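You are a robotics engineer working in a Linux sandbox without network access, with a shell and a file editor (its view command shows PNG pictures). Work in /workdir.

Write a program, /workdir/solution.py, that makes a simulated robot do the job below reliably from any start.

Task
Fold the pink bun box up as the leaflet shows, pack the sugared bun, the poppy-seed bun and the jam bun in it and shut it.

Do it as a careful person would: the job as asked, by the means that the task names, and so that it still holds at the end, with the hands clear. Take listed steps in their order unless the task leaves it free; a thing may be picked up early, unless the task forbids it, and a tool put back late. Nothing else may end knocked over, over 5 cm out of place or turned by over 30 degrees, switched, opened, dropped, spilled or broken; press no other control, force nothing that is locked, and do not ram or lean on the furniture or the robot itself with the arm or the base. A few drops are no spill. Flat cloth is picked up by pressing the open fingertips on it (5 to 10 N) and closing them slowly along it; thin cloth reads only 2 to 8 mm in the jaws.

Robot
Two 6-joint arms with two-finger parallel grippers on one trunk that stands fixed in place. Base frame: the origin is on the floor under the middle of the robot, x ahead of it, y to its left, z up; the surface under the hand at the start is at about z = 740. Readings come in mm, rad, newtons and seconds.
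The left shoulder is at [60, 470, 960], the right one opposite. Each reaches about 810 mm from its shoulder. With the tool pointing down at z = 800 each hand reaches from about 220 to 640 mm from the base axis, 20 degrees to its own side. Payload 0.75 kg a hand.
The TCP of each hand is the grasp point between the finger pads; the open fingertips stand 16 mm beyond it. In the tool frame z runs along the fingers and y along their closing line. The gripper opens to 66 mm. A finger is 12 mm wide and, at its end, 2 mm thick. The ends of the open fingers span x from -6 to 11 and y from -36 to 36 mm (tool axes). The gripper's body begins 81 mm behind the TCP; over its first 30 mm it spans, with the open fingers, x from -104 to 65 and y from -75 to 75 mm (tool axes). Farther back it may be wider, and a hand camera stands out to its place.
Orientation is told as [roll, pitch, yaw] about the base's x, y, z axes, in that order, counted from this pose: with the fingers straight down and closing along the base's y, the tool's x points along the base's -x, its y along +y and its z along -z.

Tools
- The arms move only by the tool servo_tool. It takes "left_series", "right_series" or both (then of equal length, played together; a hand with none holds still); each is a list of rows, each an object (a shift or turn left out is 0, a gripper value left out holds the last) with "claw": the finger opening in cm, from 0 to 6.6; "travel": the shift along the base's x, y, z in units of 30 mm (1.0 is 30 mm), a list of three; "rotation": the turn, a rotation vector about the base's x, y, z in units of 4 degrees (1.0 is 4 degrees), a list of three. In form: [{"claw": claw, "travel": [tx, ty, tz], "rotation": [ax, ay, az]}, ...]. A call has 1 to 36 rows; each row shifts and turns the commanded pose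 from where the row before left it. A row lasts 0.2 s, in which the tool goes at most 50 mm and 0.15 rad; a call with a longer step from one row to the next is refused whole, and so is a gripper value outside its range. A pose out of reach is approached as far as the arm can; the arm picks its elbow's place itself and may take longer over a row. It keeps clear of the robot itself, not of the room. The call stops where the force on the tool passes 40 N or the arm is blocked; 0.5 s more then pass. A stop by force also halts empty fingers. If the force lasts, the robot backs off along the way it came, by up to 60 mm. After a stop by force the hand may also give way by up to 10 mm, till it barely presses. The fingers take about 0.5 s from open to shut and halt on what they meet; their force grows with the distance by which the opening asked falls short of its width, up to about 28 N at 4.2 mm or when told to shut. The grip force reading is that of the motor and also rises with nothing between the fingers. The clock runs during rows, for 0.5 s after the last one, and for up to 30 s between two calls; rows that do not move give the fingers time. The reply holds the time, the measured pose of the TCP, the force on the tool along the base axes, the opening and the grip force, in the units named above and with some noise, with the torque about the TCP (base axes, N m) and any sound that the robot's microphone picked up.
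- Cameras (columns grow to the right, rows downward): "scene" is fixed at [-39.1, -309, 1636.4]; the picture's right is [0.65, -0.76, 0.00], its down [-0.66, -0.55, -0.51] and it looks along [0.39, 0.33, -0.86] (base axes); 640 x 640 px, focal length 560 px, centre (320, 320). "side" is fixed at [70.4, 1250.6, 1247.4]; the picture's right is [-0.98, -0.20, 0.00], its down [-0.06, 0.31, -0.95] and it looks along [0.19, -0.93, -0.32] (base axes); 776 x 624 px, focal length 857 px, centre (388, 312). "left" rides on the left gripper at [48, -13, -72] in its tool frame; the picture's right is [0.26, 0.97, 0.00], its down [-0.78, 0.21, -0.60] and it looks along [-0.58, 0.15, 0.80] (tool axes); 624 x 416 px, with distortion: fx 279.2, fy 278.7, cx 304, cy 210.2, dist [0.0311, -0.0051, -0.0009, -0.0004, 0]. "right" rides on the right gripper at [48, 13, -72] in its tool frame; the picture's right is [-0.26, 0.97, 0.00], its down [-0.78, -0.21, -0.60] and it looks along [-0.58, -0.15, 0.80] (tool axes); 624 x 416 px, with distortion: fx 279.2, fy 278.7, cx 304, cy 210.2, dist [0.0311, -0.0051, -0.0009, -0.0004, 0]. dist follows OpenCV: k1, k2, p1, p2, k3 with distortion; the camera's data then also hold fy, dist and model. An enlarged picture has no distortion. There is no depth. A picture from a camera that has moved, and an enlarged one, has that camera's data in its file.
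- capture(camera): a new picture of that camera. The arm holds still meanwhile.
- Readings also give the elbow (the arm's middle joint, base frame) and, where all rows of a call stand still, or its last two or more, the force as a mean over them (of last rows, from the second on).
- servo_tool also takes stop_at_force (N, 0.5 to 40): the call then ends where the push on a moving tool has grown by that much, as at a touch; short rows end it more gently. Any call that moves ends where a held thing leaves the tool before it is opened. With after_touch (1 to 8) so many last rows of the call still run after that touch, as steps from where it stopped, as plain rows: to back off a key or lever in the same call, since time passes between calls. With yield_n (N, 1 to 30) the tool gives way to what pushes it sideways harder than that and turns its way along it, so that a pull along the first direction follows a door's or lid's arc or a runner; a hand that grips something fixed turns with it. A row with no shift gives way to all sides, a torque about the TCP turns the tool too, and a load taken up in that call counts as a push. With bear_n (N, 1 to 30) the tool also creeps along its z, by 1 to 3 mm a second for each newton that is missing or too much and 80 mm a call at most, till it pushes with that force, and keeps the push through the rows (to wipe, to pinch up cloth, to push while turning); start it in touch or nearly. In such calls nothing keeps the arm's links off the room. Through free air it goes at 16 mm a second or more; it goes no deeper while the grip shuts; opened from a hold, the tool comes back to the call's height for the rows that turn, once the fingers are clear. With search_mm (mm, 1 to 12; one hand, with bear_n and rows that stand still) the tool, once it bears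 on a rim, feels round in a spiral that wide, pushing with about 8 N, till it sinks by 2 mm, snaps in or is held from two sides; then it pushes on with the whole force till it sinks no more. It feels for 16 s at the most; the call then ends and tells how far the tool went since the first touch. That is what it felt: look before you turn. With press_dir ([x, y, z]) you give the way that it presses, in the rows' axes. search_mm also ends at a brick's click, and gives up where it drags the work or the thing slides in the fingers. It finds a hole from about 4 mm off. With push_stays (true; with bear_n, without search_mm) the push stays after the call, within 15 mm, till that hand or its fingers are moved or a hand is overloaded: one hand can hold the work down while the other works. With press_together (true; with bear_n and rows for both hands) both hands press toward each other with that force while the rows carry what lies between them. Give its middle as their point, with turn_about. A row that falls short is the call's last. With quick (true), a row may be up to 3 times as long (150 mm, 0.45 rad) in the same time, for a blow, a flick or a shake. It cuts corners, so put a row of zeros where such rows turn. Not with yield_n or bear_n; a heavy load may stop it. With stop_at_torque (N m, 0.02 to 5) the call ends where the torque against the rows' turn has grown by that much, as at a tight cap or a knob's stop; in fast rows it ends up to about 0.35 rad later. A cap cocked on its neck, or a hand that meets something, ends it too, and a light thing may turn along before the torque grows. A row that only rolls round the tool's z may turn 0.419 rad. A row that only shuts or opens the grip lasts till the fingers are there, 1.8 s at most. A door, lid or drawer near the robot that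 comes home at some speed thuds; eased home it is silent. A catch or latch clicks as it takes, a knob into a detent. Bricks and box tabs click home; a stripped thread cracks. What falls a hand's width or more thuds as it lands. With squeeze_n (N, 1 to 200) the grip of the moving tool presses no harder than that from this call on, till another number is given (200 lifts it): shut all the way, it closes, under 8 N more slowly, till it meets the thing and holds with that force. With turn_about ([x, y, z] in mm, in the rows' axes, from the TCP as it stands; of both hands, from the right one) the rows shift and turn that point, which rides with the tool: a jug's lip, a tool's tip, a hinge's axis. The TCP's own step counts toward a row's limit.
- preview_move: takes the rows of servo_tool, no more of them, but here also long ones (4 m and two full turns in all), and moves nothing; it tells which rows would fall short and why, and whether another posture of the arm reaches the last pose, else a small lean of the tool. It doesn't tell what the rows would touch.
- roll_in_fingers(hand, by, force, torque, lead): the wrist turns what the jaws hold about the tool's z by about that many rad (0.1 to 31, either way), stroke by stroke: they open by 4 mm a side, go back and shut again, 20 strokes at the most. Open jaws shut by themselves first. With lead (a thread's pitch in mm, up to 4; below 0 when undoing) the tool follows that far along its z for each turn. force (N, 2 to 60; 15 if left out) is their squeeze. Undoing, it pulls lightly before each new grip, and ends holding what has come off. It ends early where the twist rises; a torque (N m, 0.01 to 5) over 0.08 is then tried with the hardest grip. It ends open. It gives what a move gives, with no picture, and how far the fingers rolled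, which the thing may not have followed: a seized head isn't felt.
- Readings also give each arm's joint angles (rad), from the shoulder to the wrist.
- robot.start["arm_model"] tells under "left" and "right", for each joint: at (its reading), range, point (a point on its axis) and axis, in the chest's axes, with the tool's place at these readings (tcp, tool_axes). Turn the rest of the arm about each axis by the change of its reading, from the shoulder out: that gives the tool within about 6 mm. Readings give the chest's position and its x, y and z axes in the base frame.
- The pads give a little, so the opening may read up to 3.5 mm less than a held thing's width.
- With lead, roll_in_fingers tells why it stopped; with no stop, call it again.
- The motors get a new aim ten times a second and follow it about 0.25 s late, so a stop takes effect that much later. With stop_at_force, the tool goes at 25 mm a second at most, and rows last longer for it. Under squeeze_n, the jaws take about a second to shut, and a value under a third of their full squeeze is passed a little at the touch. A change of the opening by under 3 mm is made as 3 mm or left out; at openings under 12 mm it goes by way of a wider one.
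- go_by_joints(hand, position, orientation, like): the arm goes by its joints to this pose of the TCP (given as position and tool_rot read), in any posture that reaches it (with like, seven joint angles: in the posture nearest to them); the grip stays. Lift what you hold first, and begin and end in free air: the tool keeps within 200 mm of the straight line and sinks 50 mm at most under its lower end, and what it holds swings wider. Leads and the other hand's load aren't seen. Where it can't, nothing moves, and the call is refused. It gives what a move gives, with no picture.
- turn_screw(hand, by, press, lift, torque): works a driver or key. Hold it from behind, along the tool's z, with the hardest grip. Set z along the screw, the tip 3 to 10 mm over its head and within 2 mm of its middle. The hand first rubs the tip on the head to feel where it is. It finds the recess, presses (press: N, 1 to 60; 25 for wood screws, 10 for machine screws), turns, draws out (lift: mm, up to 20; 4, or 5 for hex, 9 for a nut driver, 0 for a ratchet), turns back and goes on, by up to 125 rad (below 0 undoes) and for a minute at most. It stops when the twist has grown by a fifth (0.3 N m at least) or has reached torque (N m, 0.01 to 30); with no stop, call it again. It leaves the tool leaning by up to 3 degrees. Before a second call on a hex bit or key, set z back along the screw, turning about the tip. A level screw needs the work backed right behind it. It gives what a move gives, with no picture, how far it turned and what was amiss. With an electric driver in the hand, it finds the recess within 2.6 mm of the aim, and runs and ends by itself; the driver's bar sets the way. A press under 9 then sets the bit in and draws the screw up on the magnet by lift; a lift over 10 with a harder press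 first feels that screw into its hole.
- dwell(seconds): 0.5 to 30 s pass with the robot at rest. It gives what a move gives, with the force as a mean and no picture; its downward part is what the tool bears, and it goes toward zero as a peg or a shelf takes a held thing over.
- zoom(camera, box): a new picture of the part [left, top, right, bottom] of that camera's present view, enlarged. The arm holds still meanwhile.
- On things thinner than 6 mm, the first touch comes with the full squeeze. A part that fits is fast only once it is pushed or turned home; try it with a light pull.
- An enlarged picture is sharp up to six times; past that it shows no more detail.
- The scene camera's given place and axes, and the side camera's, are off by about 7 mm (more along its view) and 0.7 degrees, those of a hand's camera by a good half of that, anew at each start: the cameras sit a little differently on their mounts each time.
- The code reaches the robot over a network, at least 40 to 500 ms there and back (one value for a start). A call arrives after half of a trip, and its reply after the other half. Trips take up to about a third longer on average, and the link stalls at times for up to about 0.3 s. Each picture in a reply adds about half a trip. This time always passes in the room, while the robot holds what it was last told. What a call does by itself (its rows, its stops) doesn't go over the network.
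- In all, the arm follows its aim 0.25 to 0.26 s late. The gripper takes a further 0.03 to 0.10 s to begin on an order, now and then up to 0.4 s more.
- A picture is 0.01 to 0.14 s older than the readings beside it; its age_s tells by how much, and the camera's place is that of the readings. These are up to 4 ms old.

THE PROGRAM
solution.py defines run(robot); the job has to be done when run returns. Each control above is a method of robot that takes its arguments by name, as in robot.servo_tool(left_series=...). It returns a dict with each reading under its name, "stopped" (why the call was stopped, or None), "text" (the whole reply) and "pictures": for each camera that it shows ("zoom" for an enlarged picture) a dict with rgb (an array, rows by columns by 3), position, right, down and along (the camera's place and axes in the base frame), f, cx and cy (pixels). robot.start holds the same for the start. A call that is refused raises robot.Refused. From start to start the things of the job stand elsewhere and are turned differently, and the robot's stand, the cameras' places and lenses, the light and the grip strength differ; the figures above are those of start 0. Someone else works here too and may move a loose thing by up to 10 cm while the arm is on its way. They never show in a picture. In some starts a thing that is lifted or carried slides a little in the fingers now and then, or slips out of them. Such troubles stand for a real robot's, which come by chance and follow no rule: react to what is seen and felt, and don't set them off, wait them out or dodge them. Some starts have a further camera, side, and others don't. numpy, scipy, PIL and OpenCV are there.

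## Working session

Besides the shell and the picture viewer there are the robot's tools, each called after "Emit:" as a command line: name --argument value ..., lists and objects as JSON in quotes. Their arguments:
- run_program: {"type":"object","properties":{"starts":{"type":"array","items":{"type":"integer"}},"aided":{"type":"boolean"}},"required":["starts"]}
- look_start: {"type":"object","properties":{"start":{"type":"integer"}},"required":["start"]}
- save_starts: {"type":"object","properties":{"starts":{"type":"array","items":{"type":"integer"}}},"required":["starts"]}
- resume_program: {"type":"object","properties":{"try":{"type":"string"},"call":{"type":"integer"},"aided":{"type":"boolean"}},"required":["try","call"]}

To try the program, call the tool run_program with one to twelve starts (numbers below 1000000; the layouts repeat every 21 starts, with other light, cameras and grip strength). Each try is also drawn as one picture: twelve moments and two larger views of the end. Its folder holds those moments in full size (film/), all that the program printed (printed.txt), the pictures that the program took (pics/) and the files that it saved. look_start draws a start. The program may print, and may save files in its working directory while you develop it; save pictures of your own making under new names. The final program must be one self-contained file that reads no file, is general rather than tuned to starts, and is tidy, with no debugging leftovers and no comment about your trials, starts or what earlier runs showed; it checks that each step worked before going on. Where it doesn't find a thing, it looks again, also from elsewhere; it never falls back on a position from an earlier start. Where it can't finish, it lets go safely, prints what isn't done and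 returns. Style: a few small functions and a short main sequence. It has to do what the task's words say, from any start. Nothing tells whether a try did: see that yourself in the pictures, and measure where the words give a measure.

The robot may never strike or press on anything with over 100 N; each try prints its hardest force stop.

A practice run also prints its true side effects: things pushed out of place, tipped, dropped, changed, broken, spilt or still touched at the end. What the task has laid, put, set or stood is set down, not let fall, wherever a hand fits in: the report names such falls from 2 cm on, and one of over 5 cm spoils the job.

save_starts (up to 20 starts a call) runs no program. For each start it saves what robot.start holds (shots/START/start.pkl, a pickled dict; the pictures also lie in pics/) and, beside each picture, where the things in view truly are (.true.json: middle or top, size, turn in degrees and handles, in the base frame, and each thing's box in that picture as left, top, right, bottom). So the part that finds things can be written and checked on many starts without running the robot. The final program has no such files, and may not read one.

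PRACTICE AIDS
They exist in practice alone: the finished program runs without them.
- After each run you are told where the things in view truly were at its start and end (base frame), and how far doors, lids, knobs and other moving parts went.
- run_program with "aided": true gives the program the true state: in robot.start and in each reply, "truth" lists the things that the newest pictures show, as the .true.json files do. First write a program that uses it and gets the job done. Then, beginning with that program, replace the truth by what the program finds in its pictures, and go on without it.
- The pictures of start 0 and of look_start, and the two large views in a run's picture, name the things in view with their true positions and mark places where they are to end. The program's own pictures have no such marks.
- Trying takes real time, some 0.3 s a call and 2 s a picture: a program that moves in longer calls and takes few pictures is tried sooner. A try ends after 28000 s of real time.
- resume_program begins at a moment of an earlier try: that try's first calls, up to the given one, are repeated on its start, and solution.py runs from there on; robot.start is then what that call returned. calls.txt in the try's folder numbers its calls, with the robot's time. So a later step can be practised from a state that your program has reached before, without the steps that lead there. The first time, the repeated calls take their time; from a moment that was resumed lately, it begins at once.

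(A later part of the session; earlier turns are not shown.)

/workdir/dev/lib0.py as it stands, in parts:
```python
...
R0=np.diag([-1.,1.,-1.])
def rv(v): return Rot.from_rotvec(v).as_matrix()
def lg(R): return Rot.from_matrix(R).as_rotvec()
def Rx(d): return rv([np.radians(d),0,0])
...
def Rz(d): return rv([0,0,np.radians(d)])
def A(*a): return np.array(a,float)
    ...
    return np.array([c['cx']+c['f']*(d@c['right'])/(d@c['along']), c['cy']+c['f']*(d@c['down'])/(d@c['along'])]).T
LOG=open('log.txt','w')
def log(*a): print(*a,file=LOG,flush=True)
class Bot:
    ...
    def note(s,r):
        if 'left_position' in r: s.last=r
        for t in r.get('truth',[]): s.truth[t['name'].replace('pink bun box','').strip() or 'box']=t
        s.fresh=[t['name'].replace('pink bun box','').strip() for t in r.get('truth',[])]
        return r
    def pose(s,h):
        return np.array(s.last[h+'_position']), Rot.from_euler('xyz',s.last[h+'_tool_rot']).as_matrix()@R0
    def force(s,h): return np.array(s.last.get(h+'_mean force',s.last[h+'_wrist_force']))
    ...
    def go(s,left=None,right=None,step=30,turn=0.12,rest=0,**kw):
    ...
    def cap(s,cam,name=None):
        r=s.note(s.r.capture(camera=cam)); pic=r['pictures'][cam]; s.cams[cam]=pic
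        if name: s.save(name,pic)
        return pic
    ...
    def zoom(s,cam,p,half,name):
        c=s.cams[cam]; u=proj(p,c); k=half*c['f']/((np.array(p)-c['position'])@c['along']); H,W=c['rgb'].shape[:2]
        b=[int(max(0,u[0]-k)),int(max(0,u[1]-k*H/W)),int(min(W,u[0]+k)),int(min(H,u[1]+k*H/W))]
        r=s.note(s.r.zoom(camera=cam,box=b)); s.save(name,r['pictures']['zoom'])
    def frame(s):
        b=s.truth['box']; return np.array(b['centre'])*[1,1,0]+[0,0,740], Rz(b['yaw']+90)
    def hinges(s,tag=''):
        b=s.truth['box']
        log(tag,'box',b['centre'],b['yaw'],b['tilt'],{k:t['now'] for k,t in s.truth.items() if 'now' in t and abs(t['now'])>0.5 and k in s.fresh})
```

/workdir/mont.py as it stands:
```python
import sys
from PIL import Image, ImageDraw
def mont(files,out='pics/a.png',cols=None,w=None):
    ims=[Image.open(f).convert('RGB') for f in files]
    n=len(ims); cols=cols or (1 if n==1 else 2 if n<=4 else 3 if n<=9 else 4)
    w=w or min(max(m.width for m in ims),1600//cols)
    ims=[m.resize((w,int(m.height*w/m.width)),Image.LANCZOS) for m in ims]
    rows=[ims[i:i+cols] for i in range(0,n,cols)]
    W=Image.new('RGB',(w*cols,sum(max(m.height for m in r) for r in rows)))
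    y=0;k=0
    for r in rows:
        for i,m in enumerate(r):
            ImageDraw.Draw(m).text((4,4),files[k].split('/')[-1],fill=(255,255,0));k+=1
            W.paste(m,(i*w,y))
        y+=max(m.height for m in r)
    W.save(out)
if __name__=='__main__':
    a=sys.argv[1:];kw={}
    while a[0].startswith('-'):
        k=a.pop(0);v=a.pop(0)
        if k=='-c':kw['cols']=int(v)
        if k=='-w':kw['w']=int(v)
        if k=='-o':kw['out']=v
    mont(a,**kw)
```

Emit:
run_program --starts '[14]' --aided true

```text
start 14: the program ran to its end; ended at 65 s after 41 calls; force stops 0; side effects: none; picture: runs/004_start14/film.png
truly, at the start (base frame, mm): pink bun box middle [319.0, 96.0, 741.0], turned -82.0 degrees; sugared bun middle [524.0, -184.0, 762.0], turned 21.0 degrees; pink bun box inside top [323.0, 96.0, 742.0], turned -82.0 degrees; poppy-seed bun middle [554.0, -263.0, 762.0], turned 91.0 degrees; jam bun middle [584.0, -342.0, 762.0], turned 161.0 degrees; pink bun box back wall middle [402.0, 108.0, 741.0], turned to -0.0 degrees (shut 90.0, open 0.0); bun platter middle [554.0, -263.0, 745.0], turned -159.0 degrees; pink bun box front wall middle [235.0, 84.0, 741.0], turned to 0.0 degrees (shut 90.0, open 0.0); pink bun box left outer wall middle [299.0, 232.0, 741.0], turned to -0.0 degrees (shut 90.0, open 0.0); pink bun box left back ear middle [383.0, 233.0, 741.0], turned to 0.0 degrees (shut 90.0, open 0.0); pink bun box right outer wall middle [338.0, -40.0, 741.0], turned to -0.0 degrees (shut 90.0, open 0.0); pink bun box right back ear middle [418.0, -18.0, 741.0], turned to 0.0 degrees (shut 90.0, open 0.0); pink bun box lid middle [485.0, 119.0, 741.0], turned to -0.0 degrees (shut 90.0, open 0.0); pink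 bun box left front ear middle [219.0, 210.0, 741.0], turned to -0.0 degrees (shut 90.0, open 0.0); pink bun box left wall top middle [295.0, 264.0, 741.0], turned to 0.0 degrees (shut 90.0, open 0.0); pink bun box right front ear middle [254.0, -41.0, 741.0], turned to -0.0 degrees (shut 90.0, open 0.0)
truly, at the end (base frame, mm): pink bun box middle [319.0, 96.0, 741.0], turned -82.0 degrees; sugared bun middle [524.0, -184.0, 762.0], turned 21.0 degrees; pink bun box inside top [323.0, 96.0, 742.0], turned -82.0 degrees; poppy-seed bun middle [554.0, -263.0, 762.0], turned 91.0 degrees; jam bun middle [584.0, -342.0, 762.0], turned 161.0 degrees; checked towel middle [369.0, 522.0, 760.0], its own corners [[339.0, 591.0, 741.0], [463.0, 541.0, 741.0], [485.0, 447.0, 741.0], [266.0, 502.0, 742.0]], 22% lying open; pink bun box left inner wall middle [290.0, 297.0, 741.0], turned to 0.0 degrees (shut 90.0, open 0.0); kefir jar lid middle [420.0, -582.0, 747.0], turned 90.0 degrees; pink bun box left wall top middle [295.0, 264.0, 741.0], turned to 0.0 degrees (shut 90.0, open 0.0); pink bun box left outer wall middle [299.0, 232.0, 741.0], turned to -0.0 degrees (shut 90.0, open 0.0); pink bun box left back ear middle [383.0, 233.0, 741.0], turned to 0.0 degrees (shut 90.0, open 0.0); kefir jar lid middle [420.0, -660.0, 747.0], turned 90.0 degrees; kefir jar lid middle [502.0, -582.0, 747.0], turned 90.0 degrees; pink bun box left lid wing middle [469.0, 239.0, 741.0], turned to 0.0 degrees (shut 90.0, open 0.0); pink bun box left front ear middle [219.0, 210.0, 741.0], turned to -0.0 degrees (shut 90.0, open 0.0); kefir jar lid middle [502.0, -660.0, 747.0], turned 90.0 degrees
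truly, parts that move: pink bun box back wall turns from 90 (shut) to 0 (open) degrees: -0 at the start, -0 to -0 on the way, -0 at the end; pink bun box front wall turns from 90 (shut) to 0 (open) degrees: 0 at the start, 0 to 0 on the way, 0 at the end; pink bun box left outer wall turns from 90 (shut) to 0 (open) degrees: -0 at the start, -0 to -0 on the way, -0 at the end; pink bun box left back ear turns from 90 (shut) to 0 (open) degrees: 0 at the start, 0 to 0 on the way, 0 at the end; pink bun box right outer wall turns from 90 (shut) to 0 (open) degrees: -0 at the start, -0 to -0 on the way, -0 at the end; pink bun box right back ear turns from 90 (shut) to 0 (open) degrees: 0 at the start, 0 to 0 on the way, 0 at the end; pink bun box lid turns from 90 (shut) to 0 (open) degrees: -0 at the start, -0 to -0 on the way, -0 at the end; pink bun box left front ear turns from 90 (shut) to 0 (open) degrees: -0 at the start, -0 to -0 on the way, -0 at the end
```

```bash
cd /workdir; cat runs/004_start14/log.txt; python3 mont.py -c 4 runs/004_start14/v0[7-9]*.png runs/004_start14/v[12]*.png; python3 - <<'E'
import pickle,cv2,numpy as np,glob
from scipy.spatial.transform import Rotation as Rot
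def proj(p,c):
    d=np.array(p)-c['position']
    return np.stack([c['cx']+c['f']*(d@c['right'])/(d@c['along']), c['cy']+c['f']*(d@c['down'])/(d@c['along'])],-1)
d=pickle.load(open('runs/004_start14/v01_all.pkl','rb'))
c=d['pic'];b=d['truth']['box']
F=Rot.from_euler('z',b['yaw']+90,degrees=True).as_matrix()
V,U=np.meshgrid(np.arange(260,-260,-.4),np.arange(310,-150,-.4))
P=np.stack([U,V,0*U+1],-1)@F.T+b['centre']
q=proj(P,c).astype(np.float32)
cv2.imwrite('pics/b.png',cv2.remap(c['rgb'],q[...,0],q[...,1],cv2.INTER_CUBIC)[...,::-1])
E
```

```text
a t=3.2 left p [ 330.9  469.4 1004.4] p-cmd [ 0.9 -0.6  4.4] dR [-0.9  0.5  0.2] F [ 4.8 -0.4  0.7] w 66.0
a t=3.2 right p [ 331.5 -398.4 1001.2] p-cmd [1.5 1.6 1.2] dR [ 0.2  0.1 -0.1] F [5.1 2.9 0.3] w 66.0
0 t=8.7 left p [319.8  99.8 960.5] p-cmd [0.8 3.8 0.5] dR [0.1 0.  0.1] F [-3.6  5.2 -1.6] w 66.0
1 t=10.7 left p [318.7  97.  960.9] p-cmd [-0.3  1.   0.9] dR [ 0.5 -0.2  0.5] F [-5.   4.7 -1.2] w 66.0
2 t=12.7 left p [290.9  94.6 857.1] p-cmd [ 1.6  2.8 -2.9] dR [0.4 0.1 0.1] F [ 3.8 -5.8 -2.1] w 66.0
3 t=16.7 left p [304.2 195.5 889.3] p-cmd [-0.9  0.5 -0.7] dR [0.2 2.1 0.1] F [ 3.8 -4.4 -1.2] w 66.0
4 t=20.7 left p [304.5 195.7 891.2] p-cmd [-0.6  0.7  1.2] dR [-0.2  0.3 -0.1] F [ 4.2 -3.1 -1.8] w 66.0
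5 t=24.7 left p [301.5 198.7 889. ] p-cmd [-3.6  3.7 -1. ] dR [2.1 0.5 0.7] F [-0.5  0.4 -2.7] w 66.0
6 t=27.1 left p [374.7 114.  890.2] p-cmd [-3.7  9.6  0.2] dR [ 0.7 -0.1 -1.4] F [-4.5  5.6 -1.1] w 66.0
7 t=31.9 left p [317.  103.9 950.5] p-cmd [-2.   7.9 -9.5] dR [ 1.6  2.2 -1. ] F [ 0.3 -0.3 -3.1] w 66.0
0 t=39.0 right p [322.9  36.6 958.5] p-cmd [  3.9 -59.4  -1.5] dR [-0.3 -0.4 -1. ] F [1.8 2.5 1.7] w 66.0
1 t=40.2 right p [320.2  35.5 959. ] p-cmd [  1.2 -60.5  -1. ] dR [  2.4 -24.4  -0.7] F [-2.9 -4.2  0.6] w 66.0
2 t=42.4 right p [290.3  27.3 849.2] p-cmd [  1.  -64.5 -10.8] dR [  1.8 -23.6  -0. ] F [ 2.7  8.5 -2.1] w 66.0
3 t=46.4 right p [330.9 -68.2 883.7] p-cmd [ -2.  -65.2  -6.3] dR [22.9  5.5 -1.2] F [-1.6 -1.6 -2. ] w 66.0
4 t=50.4 right p [335.6 -66.3 885.6] p-cmd [  2.7 -63.3  -4.4] dR [  1.9 -18.9 -14.5] F [ 4.2  4.2 -2.6] w 66.0
5 t=54.4 right p [331.3 -66.8 891.1] p-cmd [ -1.6 -63.8   1.1] dR [-26.2  -3.1  -0.4] F [-4.2 -5.5 -0.1] w 66.0
6 t=56.3 right p [361.2  -4.9 892.6] p-cmd [ -17.2 -109.3    2.6] dR [-9.7  5.  12.3] F [-1.8 -2.5  1.1] w 66.0
7 t=61.1 right p [302.8 -13.9 950.7] p-cmd [ -16.2 -109.9   -9.3] dR [-0.9 -8.8 11.7] F [4.3 9.3 0.7] w 66.0
```

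View /workdir/pics/a.png

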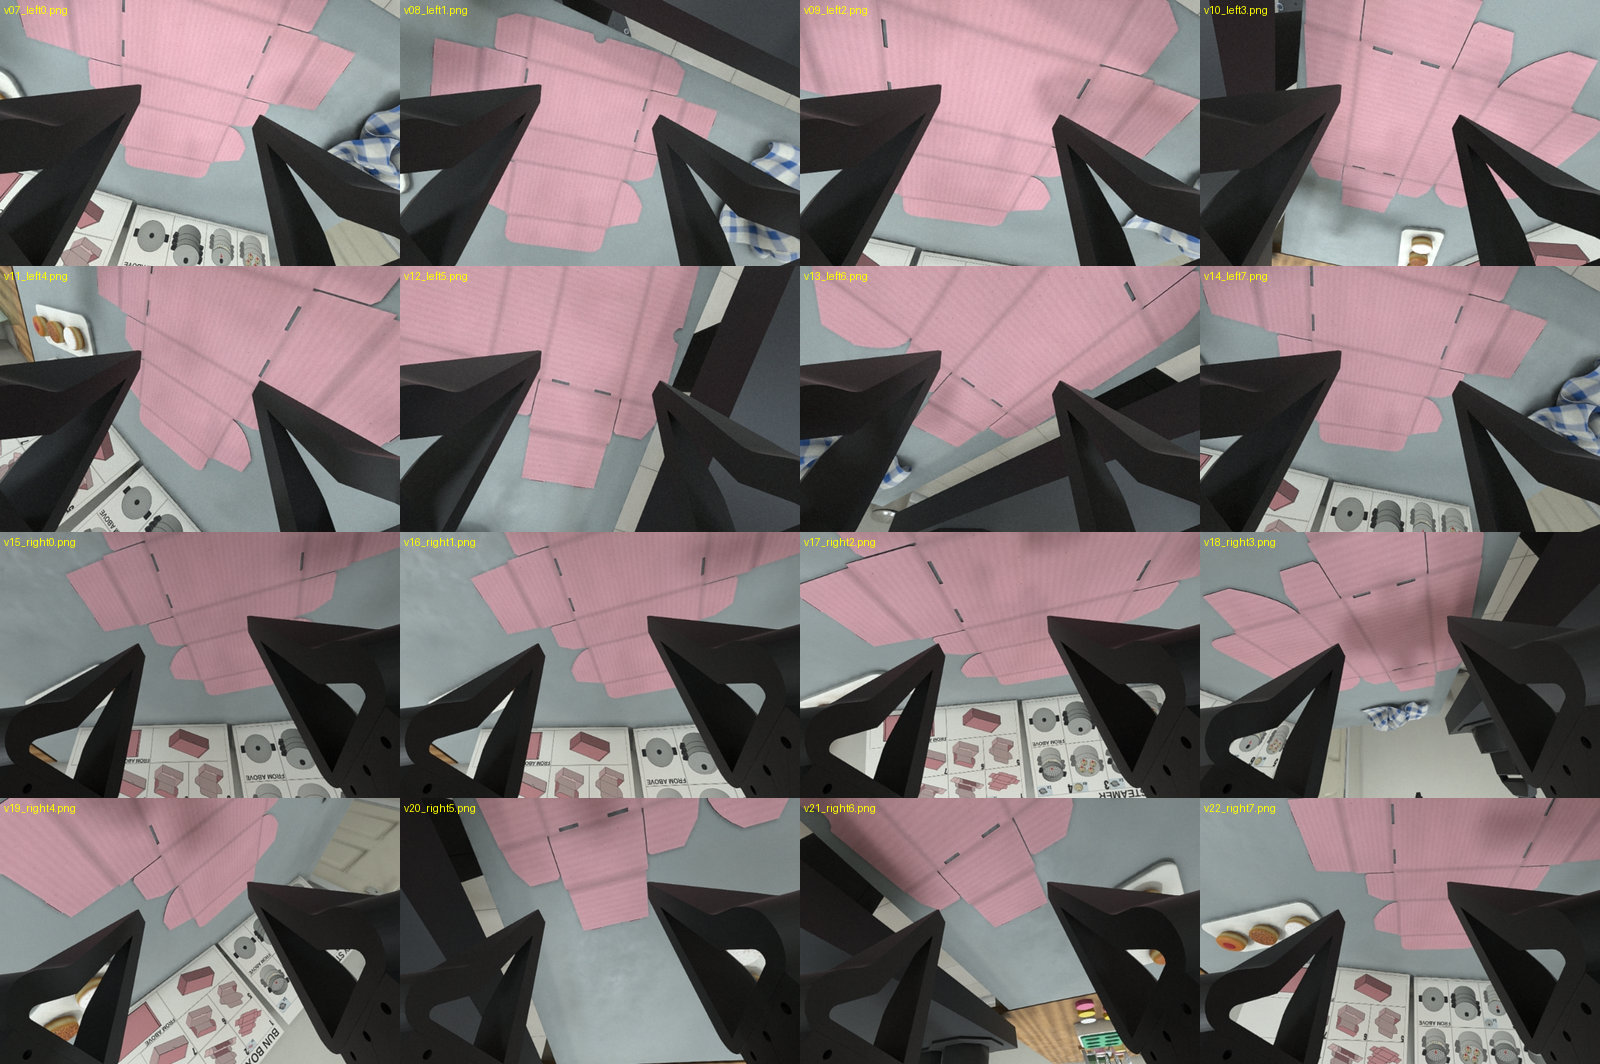

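View /workdir/pics/b.png

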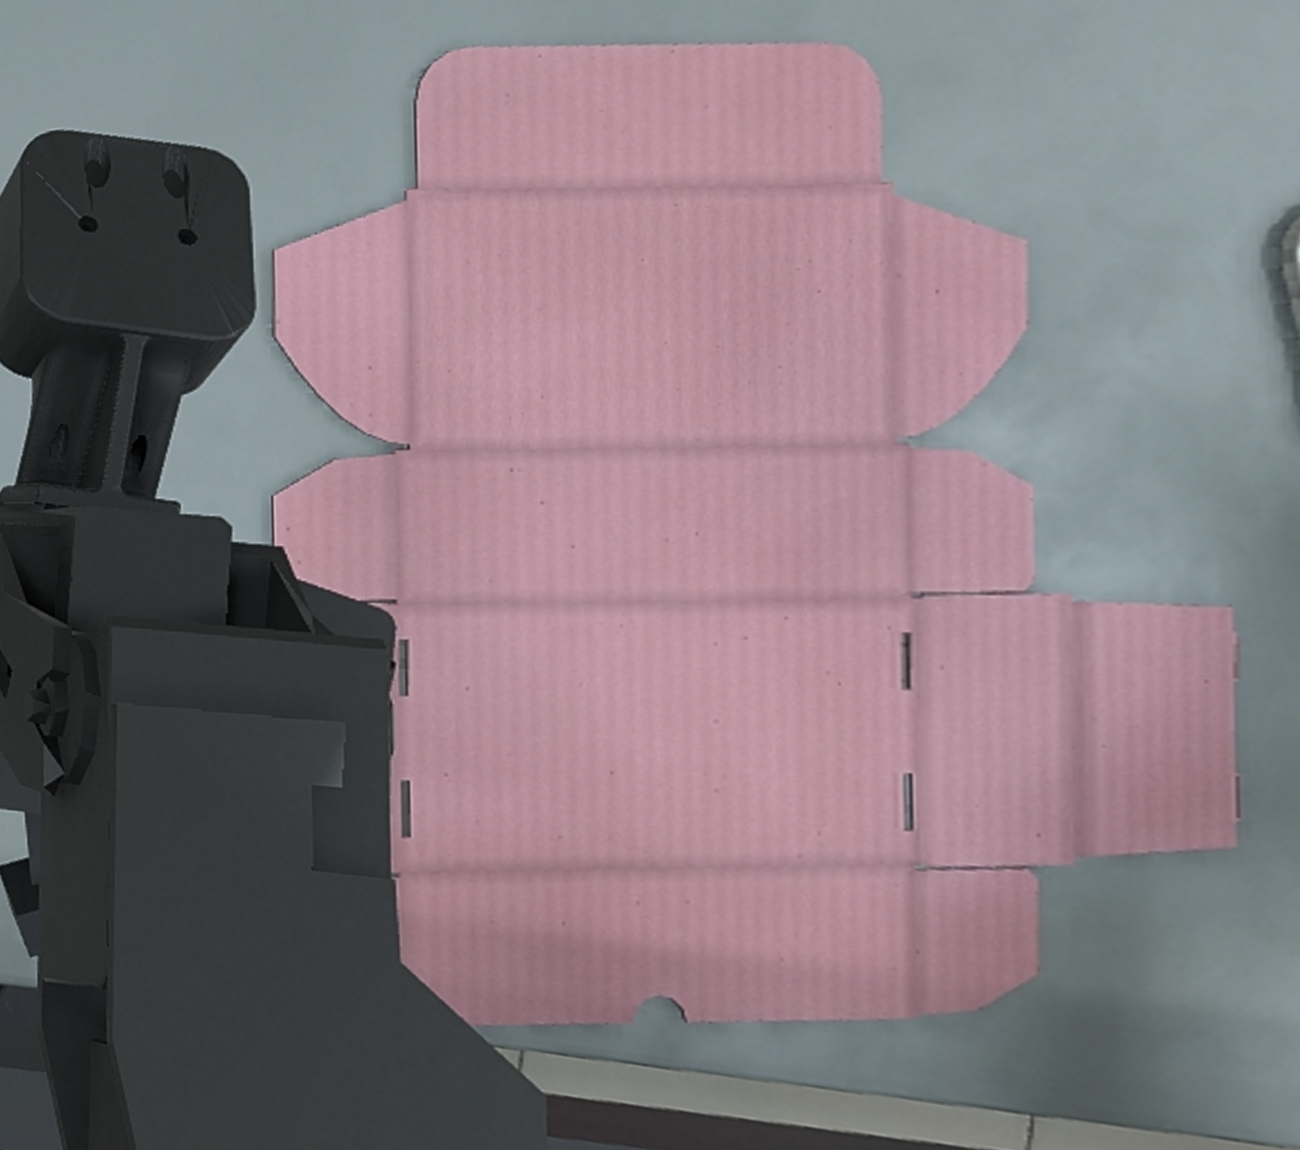

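```bash
cd /workdir; python3 - <<'E'
import pickle,cv2,numpy as np,glob,json
from scipy.optimize import least_squares
np.set_printoptions(precision=1,suppress=True,linewidth=200)
im=cv2.imread('pics/b.png').astype(float)
m=((im[...,2]-im[...,1])/(im.sum(2)/3+1)>0.09).astype(np.uint8)
m=cv2.morphologyEx(m,cv2.MORPH_OPEN,np.ones((3,3)))
cs,_=cv2.findContours(m,cv2.RETR_EXTERNAL,cv2.CHAIN_APPROX_NONE)
c=max(cs,key=cv2.contourArea)
ap=cv2.approxPolyDP(c,1.6,True)[:,0].astype(float)
src=np.array([[404.3,667],[406,809],[906,661],[908,802]]);dst=np.array([[28.3,100.4],[-28.3,100.4],[28.3,-100.4],[-28.3,-100.4]])
c0=src.mean(0);a=np.arctan2(6.5,502)
d=(ap-c0)*.4
u=-(d[:,1]*np.cos(a)+d[:,0]*np.sin(a));v=-(d[:,0]*np.cos(a)-d[:,1]*np.sin(a))
print(np.c_[u,v].round(1).tolist())
def proj(p,c):
    d=np.array(p)-c['position']
    return np.stack([c['cx']+c['f']*(d@c['right'])/(d@c['along']), c['cy']+c['f']*(d@c['down'])/(d@c['along'])],-1)
Y,X=np.meshgrid(np.arange(700,-550,-3.125),np.arange(850,50,-3.125))
out=[]
for s in range(20):
    st=pickle.load(open(f'shots/{s}/start.pkl','rb'));c=st['pictures']['scene']
    q=proj(np.stack([X,Y,0*X+740],-1),c).astype(np.float32)
    o=cv2.remap(c['rgb'],q[...,0],q[...,1],cv2.INTER_LINEAR)[...,::-1].copy()
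    px=lambda x,y:(int((700-y)/3.125),int((850-x)/3.125))
    for sg in (1,-1): cv2.circle(o,px(60,470*sg),int(600/3.125),(0,255,255),1)
    for x in (200,400,600): cv2.line(o,px(x,700),px(x,-550),(255,0,0),1)
    cv2.line(o,px(850,0),px(50,0),(255,0,0),1)
    cv2.putText(o,str(s),(5,20),0,.7,(0,255,0),2)
    out.append(o)
cv2.imwrite('pics/a.png',np.vstack([np.hstack(out[i:i+4]) for i in range(0,20,4)]))
E
```

```text
[[274.5, -78.7], [275.8, -72.7], [276.0, 71.3], [274.2, 80.1], [269.1, 87.4], [260.3, 92.3], [252.7, 93.6], [221.5, 93.2], [218.4, 98.0], [215.2, 98.5], [195.5, 150.7], [162.3, 151.1], [148.2, 142.5], [137.6, 133.9], [128.7, 124.8], [122.2, 115.3], [118.9, 107.3], [116.8, 98.1], [116.0, 102.1], [113.7, 105.4], [112.0, 127.4], [97.5, 152.4], [77.1, 152.2], [75.0, 148.7], [65.8, 145.2], [63.4, 143.2], [55.5, 121.7], [54.2, 114.1], [52.6, 113.4], [51.3, 109.4], [47.7, 105.4], [38.9, 104.7], [36.1, 105.6], [26.1, 105.3], [19.7, 107.0], [11.3, 105.9], [-4.7, 106.1], [-11.5, 107.4], [-52.3, 107.9], [-54.7, 105.5], [-61.5, 106.0], [-72.8, 104.6], [-87.2, 104.4], [-90.4, 103.2], [-114.7, 77.5], [-114.8, 11.9], [-108.4, 9.0], [-104.8, 4.6], [-104.1, 1.0], [-105.4, -4.2], [-109.4, -8.2], [-113.0, -9.3], [-114.7, -10.9], [-114.6, -99.3], [-112.7, -104.9], [-111.4, -126.9], [-97.3, -151.1], [-60.9, -151.6], [-56.0, -148.1], [-54.4, -148.9], [-53.8, -164.5], [-50.7, -167.3], [-48.2, -225.8], [-46.7, -231.0], [-41.1, -230.7], [-35.9, -232.7], [-19.9, -232.5], [-15.9, -231.0], [17.3, -231.0], [22.5, -232.7], [36.5, -232.9], [40.1, -230.9], [46.5, -231.0], [48.6, -226.6], [50.9, -168.2], [53.8, -165.9], [54.8, -149.1], [56.4, -148.3], [61.5, -151.6], [96.3, -151.6], [98.4, -150.5], [111.9, -125.8], [113.4, -103.8], [116.6, -97.5], [118.2, -99.1], [118.9, -105.5], [121.3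, -111.5], [127.5, -122.0], [134.2, -129.7], [149.7, -142.7], [162.0, -150.1], [194.0, -150.5], [196.4, -148.9], [213.8, -99.5], [215.5, -97.6], [218.7, -97.2], [220.7, -92.8], [255.1, -92.9], [262.3, -91.4], [269.6, -86.3]]
```

View /workdir/pics/a.png

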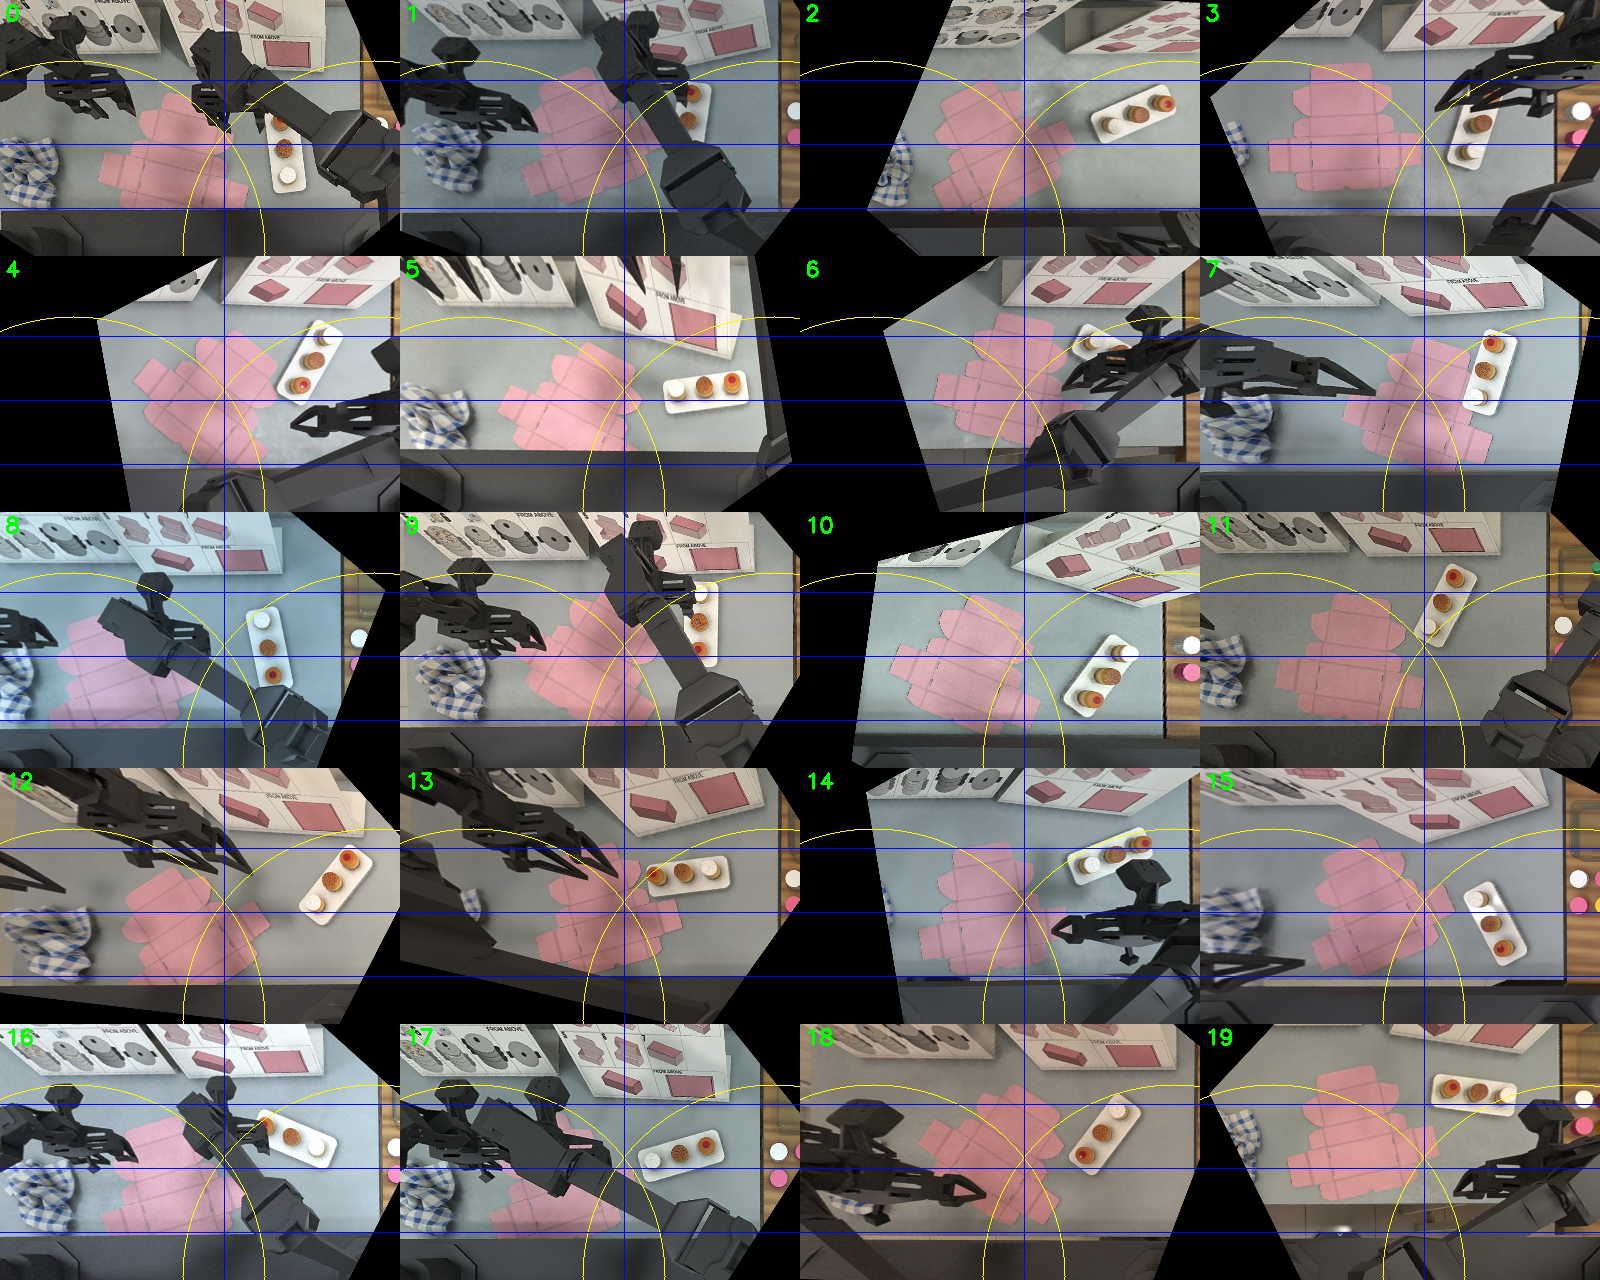

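```bash
cd /workdir; cat > dev/vis0.py <<'E'
from scipy.optimize import least_squares
from scipy.spatial import cKDTree
HALF=[(276,0),(276,73),(274.4,80.5),(269.5,87),(262.5,91.3),(255,93),(220.5,93),(218.5,97.5),(215,98),(195.5,150.6),(162.3,150.6),(149,142.6),(137.5,133.5),(128.2,123.5),(121.8,113.5),(118.9,106),(117,98),(115.4,102),(113.4,104),(112,126.5),(97.5,151.8),(61,151.8),(55.5,148.5),(53.8,149),(53.8,166),(50.8,168),(48,231),(38,231),(36.5,232.8),(20,232.8),(18,231),(-18,231),(-20,232.8),(-36.5,232.8),(-38,231),(-48,231),(-50.8,168),(-53.8,166),(-53.8,149),(-55.5,148.5),(-61,151.8),(-97.5,151.8),(-112,126.5),(-113.4,104),(-114.7,102),(-114.7,10.6),(-111,9.9),(-107.3,7.5),(-104.9,4),(-104.1,0)]
OUT=np.array(HALF+[(u,-v) for u,v in HALF[-2:0:-1]],float)
def densify(P,d=0.7):
    pts=[];nr=[]
    for a,b in zip(P,np.roll(P,-1,0)):
        L=np.linalg.norm(b-a);n=max(1,int(L/d))
        pts.append(a+(b-a)*((np.arange(n)+.5)/n)[:,None]);nr.append(np.tile([(b-a)[1]/L,-(b-a)[0]/L],(n,1)))
    return np.vstack(pts),np.vstack(nr)
OP,ON=densify(OUT);OT=cKDTree(OP)
def rays(px,c):
    K=np.array([[c['f'],0,c['cx']],[0,c.get('fy',c['f']),c['cy']],[0,0,1.]])
    n=cv2.undistortPoints(np.asarray(px,float).reshape(-1,1,2),K,np.array(c.get('dist',[0,0,0,0,0]),float))[:,0]
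    return np.c_[n,np.ones(len(n))]
def camR(c):
    U,_,V=np.linalg.svd(np.array([c['right'],c['down'],c['along']]).T); return U@V
def pink_edges(rgb):
    im=cv2.GaussianBlur(rgb.astype(np.float32),(0,0),0.8)+4
    a=np.log(im[...,0]/im[...,1]);b=np.log(im[...,2]/im[...,1]);g=im.mean(2)
    m=((a>0.11)&(b>-0.12)&(g>60)).astype(np.uint8)
    m=cv2.morphologyEx(m,cv2.MORPH_OPEN,np.ones((3,3)))
    cs,_=cv2.findContours(m,cv2.RETR_EXTERNAL,cv2.CHAIN_APPROX_NONE)
    dark=cv2.dilate(cv2.morphologyEx((g<62).astype(np.uint8),cv2.MORPH_OPEN,np.ones((4,4))),np.ones((9,9)))
    p=np.vstack([c[:,0] for c in cs if cv2.contourArea(c)>600])
    ok=(dark[p[:,1],p[:,0]]==0)&(p.min(1)>2)&(p[:,0]<g.shape[1]-3)&(p[:,1]<g.shape[0]-3)
    return p[ok]
def fit_cam(pic,o,F):
    px=pink_edges(pic['rgb'])[::2];r=rays(px,pic)
    Rc=F.T@camR(pic);pc=F.T@(np.array(pic['position'])-o)
    def res(x,full=False):
        d=r@(rv(x[:3]/300)@Rc).T;p=pc+x[3:]
        t=(1.5-p[2])/np.minimum(d[:,2],-0.05);q=(p+d*t[:,None])[:,:2]
        dist,i=OT.query(q);e=np.sign(((q-OP[i])*ON[i]).sum(1))*np.where(dist>1,dist,np.abs(((q-OP[i])*ON[i]).sum(1)))
        e=e*pic['f']/(t*np.linalg.norm(d,axis=1))
        return e if full else np.r_[e,x[:3]/30,x[3:]/15]
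    x=np.zeros(6)
    for s in (20,8,3,1): x=least_squares(res,x,loss='cauchy',f_scale=s,diff_step=None,max_nfev=30).x
    e=res(x,True)
    return o+F@(pc+x[3:]),F@rv(x[:3]/300)@Rc,np.median(abs(e)),(abs(e)<1.5).mean()
E
cat > dev/t1.py <<'E'
import glob,sys
exec(open('dev/lib0.py').read().replace("open('log.txt','w')","sys.stdout"));exec(open('dev/vis0.py').read())
for f in sorted(glob.glob(sys.argv[1]+'/v*.pkl')):
    d=pickle.load(open(f,'rb'));pic=d['pic'];b=d['truth']['box']
    h='left' if 'left' in f else 'right' if 'right' in f else None
    o=np.array(b['centre'])*[1,1,0]+[0,0,740];F=Rz(b['yaw']+90)
    p,R,me,inl=fit_cam(pic,o,F)
    dR=R@camR(pic).T
    if h:
        tp=np.array(d['read'][h+'_position']);TR=Rot.from_euler('xyz',d['read'][h+'_tool_rot']).as_matrix()@R0
        tip=p+dR@(tp-pic['position'])
        print(f[-14:-4],'%.2f %.2f'%(me,inl),'dR',np.degrees(lg(dR)),'tool',TR.T@np.degrees(lg(dR)),'dTCP',tip-tp,'tool',TR.T@(tip-tp),np.degrees(d['read'][h+'_joint angles']).round())
    else: print(f[-14:-4],me,inl,np.degrees(lg(dR)),p-pic['position'])
E
python3 dev/t1.py runs/004_start14
```

```text
14/v01_all 0.3883131378087246 0.792156862745098 [-0.1 -0.1 -0.7] [-11.8   1.4   1.1]
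rt14/v02_a 6.941048330193145 0.2623318385650224 [ 12.  -30.4  -3.2] [-402.3 -152.9  -80.1]
rt14/v03_b 0.3666245752589641 0.8442503639010189 [ 0.1  0.1 -0.9] [-6.3 -2.5  0.9]
rt14/v04_c 0.33966078043543124 0.8428805237315876 [-0.1  0.1 -0.6] [-9.   0.5  0. ]
rt14/v05_d 0.43244650712916877 0.7961783439490446 [ 0.6  0.2 -0.6] [-8.4 -7.8  8.8]
rt14/v06_e 2.920452790051537 0.3869346733668342 [ 9.9 10.8 -5.3] [290.9 -10.6 313.7]
/v07_left0 0.29 0.86 dR [-1.1  0.8 -1. ] tool [1. 1. 1.] dTCP [-2.6 -1.  -2.1] tool [ 2.7 -0.6  2.1] [55. 20.  0. 82.  0. 78. 63.]
/v08_left1 0.23 1.00 dR [-2.1  0.7 -0.8] tool [1.5 1.  1.6] dTCP [-1.3 -2.1  1.5] tool [ 2.1 -1.9 -0.7] [47. 30.  0. 69. 20. 96. 55.]
/v09_left2 0.26 0.97 dR [-0.9  0.8 -0.3] tool [0.8 0.9 0.3] dTCP [-0.4  0.5 -1.8] tool [0.3 0.5 1.8] [58. 25.  0. 94. -0. 61. 67.]
/v10_left3 0.26 0.91 dR [-1.7  1.7 -0.2] tool [ 2.  -1.5  0.2] dTCP [-3.8  0.4 -0.4] tool [ 0.9 -3.7  0.6] [ 48.  11.   0. 110.   2.  61. -35.]
/v11_left4 0.33 0.91 dR [-1.4 -0.7  0.8] tool [ 1.5 -0.9 -0.4] dTCP [ 3.7 -1.   1.9] tool [-3.5 -2.4 -0.7] [ 35.   0.   0. 133.  52.  33.   1.]
/v12_left5 1.30 0.54 dR [-10.7   7.9   7.3] tool [ -4.    9.4 -11.3] dTCP [ 28.1  40.9 -10.7] tool [-36.1 -34.  -10.7] [ 36.  -0.   0. 133.  47.  32.  97.]
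/v13_left6 0.28 0.98 dR [-0.4  1.8 -0.6] tool [-1.7 -0.7  0.6] dTCP [ 1.2  3.2 -0.9] tool [-1.9 -2.9  0.9] [ 49.  28.   0.  82.  -1.  70. 175.]
/v14_left7 0.30 0.86 dR [-1.2  0.9 -0.9] tool [1. 1. 1.] dTCP [-2.2 -1.3 -1.7] tool [ 2.3 -1.1  1.8] [54. 21.  0. 82.  1. 79. 61.]
v15_right0 17.48 0.17 dR [ 4.9 45.4 -0.2] tool [-10.4  44.5  -0. ] dTCP [158.8   5.5 -63.9] tool [-157.9  -13.4   65.1] [ 63.  56.   0.  19.  -1. 105.  56.]
v16_right1 19.58 0.15 dR [ 8.5 55.9 -2. ] tool [-15.4  54.4   1.1] dTCP [ 171.1   -5.1 -106.7] tool [-170.1  -24.7  105.6] [ 63.  58.   0.  16.   0. 108.  56.]
v17_right2 9.71 0.18 dR [17.8 73.3  5.9] tool [-28.2  70.1   3.9] dTCP [159.5 -63.8 -21.4] tool [-127.6  -83.9   81.5] [ 73.  40.   0.  74. -25.  60.  77.]
v18_right3 0.22 1.00 dR [ 0.5 -2.1  0.6] tool [ 1.7 -0.2 -1.4] dTCP [-3.2 -4.4  6.6] tool [ 1.1  4.  -7.5] [ 48.  23.   0.  96.  25.  50. -63.]
v19_right4 19.02 0.09 dR [12.1 43.8 30.1] tool [-16.1  51.7   5.9] dTCP [107.8  -7.9 -48.1] tool [-86.6 -44.1  67.6] [ 54.  15.   0. 117.  24.   9.  32.]
v20_right5 0.22 1.00 dR [ 0.2 -2.2  0.8] tool [-2.  -0.1 -1.1] dTCP [-0.4  9.3 11. ] tool [10.9  0.8 -9.5] [ 54.  27.   0.  86.   7.  62. 133.]
v21_right6 0.24 1.00 dR [ 0.1 -1.7  0.1] tool [-1.7  0.4  0.2] dTCP [ 2.  12.7  7.4] tool [11.3 -0.4 -9.7] [ 58.  63.   0.  18.  -2. 110. 157.]
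v22_right7 11.80 0.10 dR [19.8 34.4 24.5] tool [-33.6  24.6 -21.2] dTCP [ 120.1  -59.7 -113.6] tool [-75.2 -90.4 130.6] [65. 31.  0. 66. -8. 79. 47.]
```

```bash
cd /workdir; cat > dev/kin0.py <<'E'
SG={'left':1,'right':-1}
def ik(h,p,R):
    s=-SG[h];w=p-199.8*R[:,2]-A(60,470*SG[h],960);r=np.hypot(w[0],w[1]);D=np.linalg.norm(w)
    az=np.arctan2(w[1],w[0]);L1,L2=305.9,300.
    Dc=min(D,605.8)
    a1=np.arctan2(r,w[2])-np.arccos((L1*L1+Dc*Dc-L2*L2)/(2*L1*Dc));a2=np.arctan2(r,w[2])+np.arccos((L2*L2+Dc*Dc-L1*L1)/(2*L2*Dc))
    M=(rv([0,0,az])@rv([0,a2,0])).T@R
    q5,q6,q7=Rot.from_matrix(M).as_euler('ZYZ')
    return D,np.degrees([s*az,a1-.197,a2-a1+.197,s*q5,q6,s*q7])
def tip_pose(tip,R,y=0): return (np.array(tip,float)-R@A(2.5,y,16),R)
E
cat > dev/e2.py <<'E'
def run(robot):
    B=Bot(robot); o,F=B.frame()
    P=lambda u,v,z:o+F@A(u,v,z)
    RR=F@Rx(25)@R0
    RL=F@Rx(-55)@R0
    B.go(right=(*tip_pose(P(0,-30,60),RR),0),left=(*tip_pose(P(0,255,60),RL,34),66),rest=2); B.st('hover')
    B.go(right=tip_pose(P(0,-30,12),RR),left=tip_pose(P(0,255,12),RL,34),rest=2,step=15)
    for z in range(9,-22,-3):
        B.go(right=tip_pose(P(0,-30,z-6),RR),left=tip_pose(P(0,255,max(z,-9)),RL,34),rest=2); B.st(z)
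    B.cap('left','l'); B.zoom('side',P(0,235,20),70,'s')
    for v in range(250,205,-5):
        B.go(left=tip_pose(P(0,v,-6),RL,34),rest=2); B.st(v,'left'); B.hinges()
        if v in(230,220,210): B.zoom('side',P(0,235,20),70,'s'); 
    B.cap('left','l')
    for k in range(1,6):
        B.go(left=tip_pose(P(0,210-k*2,-6+k*10),RL,34),rest=2,step=5); B.st(k,'left'); B.cap('side'); B.hinges()
    B.zoom('side',P(0,235,20),100,'s')
    B.cap('left','l')
E
cat dev/lib0.py dev/kin0.py dev/e2.py > solution.py
```

```text
(no output)
```

Emit:
run_program --starts '[14]' --aided true

```text
start 14: the program ran to its end; ended at 40 s after 40 calls; force stops 4, the hardest at 46 N; side effects: bb box is still touched; picture: runs/005_start14/film.png
truly, at the start (base frame, mm): pink bun box middle [319.0, 96.0, 741.0], turned -82.0 degrees; sugared bun middle [524.0, -184.0, 762.0], turned 21.0 degrees; pink bun box inside top [323.0, 96.0, 742.0], turned -82.0 degrees; poppy-seed bun middle [554.0, -263.0, 762.0], turned 91.0 degrees; jam bun middle [584.0, -342.0, 762.0], turned 161.0 degrees; pink bun box back wall middle [402.0, 108.0, 741.0], turned to -0.0 degrees (shut 90.0, open 0.0); bun platter middle [554.0, -263.0, 745.0], turned -159.0 degrees; pink bun box front wall middle [235.0, 84.0, 741.0], turned to 0.0 degrees (shut 90.0, open 0.0); pink bun box left outer wall middle [299.0, 232.0, 741.0], turned to -0.0 degrees (shut 90.0, open 0.0); pink bun box left back ear middle [383.0, 233.0, 741.0], turned to 0.0 degrees (shut 90.0, open 0.0); pink bun box right outer wall middle [338.0, -40.0, 741.0], turned to -0.0 degrees (shut 90.0, open 0.0); pink bun box right back ear middle [418.0, -18.0, 741.0], turned to 0.0 degrees (shut 90.0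, open 0.0); pink bun box lid middle [485.0, 119.0, 741.0], turned to -0.0 degrees (shut 90.0, open 0.0); pink bun box left front ear middle [219.0, 210.0, 741.0], turned to -0.0 degrees (shut 90.0, open 0.0); pink bun box left wall top middle [295.0, 264.0, 741.0], turned to 0.0 degrees (shut 90.0, open 0.0); pink bun box right front ear middle [254.0, -41.0, 741.0], turned to -0.0 degrees (shut 90.0, open 0.0)
truly, at the end (base frame, mm): pink bun box middle [335.0, 80.0, 741.0], turned -80.0 degrees; sugared bun middle [524.0, -184.0, 762.0], turned 21.0 degrees; pink bun box inside top [339.0, 81.0, 742.0], turned -80.0 degrees; poppy-seed bun middle [554.0, -263.0, 762.0], turned 91.0 degrees; jam bun middle [584.0, -342.0, 762.0], turned 161.0 degrees; pink bun box left inner wall middle [298.0, 280.0, 741.0], turned to 0.0 degrees (shut 90.0, open 0.0); pink bun box front wall middle [252.0, 65.0, 741.0], turned to 0.2 degrees (shut 90.0, open 0.0); pink bun box back wall middle [418.0, 95.0, 741.0], turned to -0.0 degrees (shut 90.0, open 0.0); pink bun box left wall top middle [304.0, 248.0, 741.0], turned to -0.0 degrees (shut 90.0, open 0.0); pink bun box left outer wall middle [310.0, 215.0, 741.0], turned to 0.0 degrees (shut 90.0, open 0.0); pink bun box right outer wall middle [359.0, -55.0, 741.0], turned to 0.0 degrees (shut 90.0, open 0.0); pink bun box left back ear middle [394.0, 220.0, 741.0], turned to 0.0 degrees (shut 90.0, open 0.0); pink bun box right front ear middle [276.0, -60.0, 741.0], turned to 0.0 degrees (shut 90.0, open 0.0); pink bun box right back ear middle [439.0, -30.0, 741.0], turned to 0.0 degrees (shut 90.0, open 0.0); pink bun box left front ear middle [231.0, 190.0, 741.0], turned to 0.1 degrees (shut 90.0, open 0.0); pink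 bun box right wall top middle [365.0, -87.0, 741.0], turned to 0.0 degrees (shut 90.0, open 0.0)
truly, parts that move: pink bun box back wall turns from 90 (shut) to 0 (open) degrees: -0 at the start, -0 to -0 on the way, -0 at the end; pink bun box front wall turns from 90 (shut) to 0 (open) degrees: 0 at the start, 0 to 0.2 on the way, 0.2 at the end; pink bun box left outer wall turns from 90 (shut) to 0 (open) degrees: -0 at the start, -0 to 0.1 on the way, 0 at the end; pink bun box left back ear turns from 90 (shut) to 0 (open) degrees: 0 at the start, 0 to 0 on the way, 0 at the end; pink bun box right outer wall turns from 90 (shut) to 0 (open) degrees: -0 at the start, -0 to 0.2 on the way, 0 at the end; pink bun box right back ear turns from 90 (shut) to 0 (open) degrees: 0 at the start, 0 to 0 on the way, 0 at the end; pink bun box lid turns from 90 (shut) to 0 (open) degrees: -0 at the start, -0 to -0 on the way, -0 at the end; pink bun box left front ear turns from 90 (shut) to 0 (open) degrees: -0 at the start, -0 to 0.1 on the way, 0.1 at the end
```

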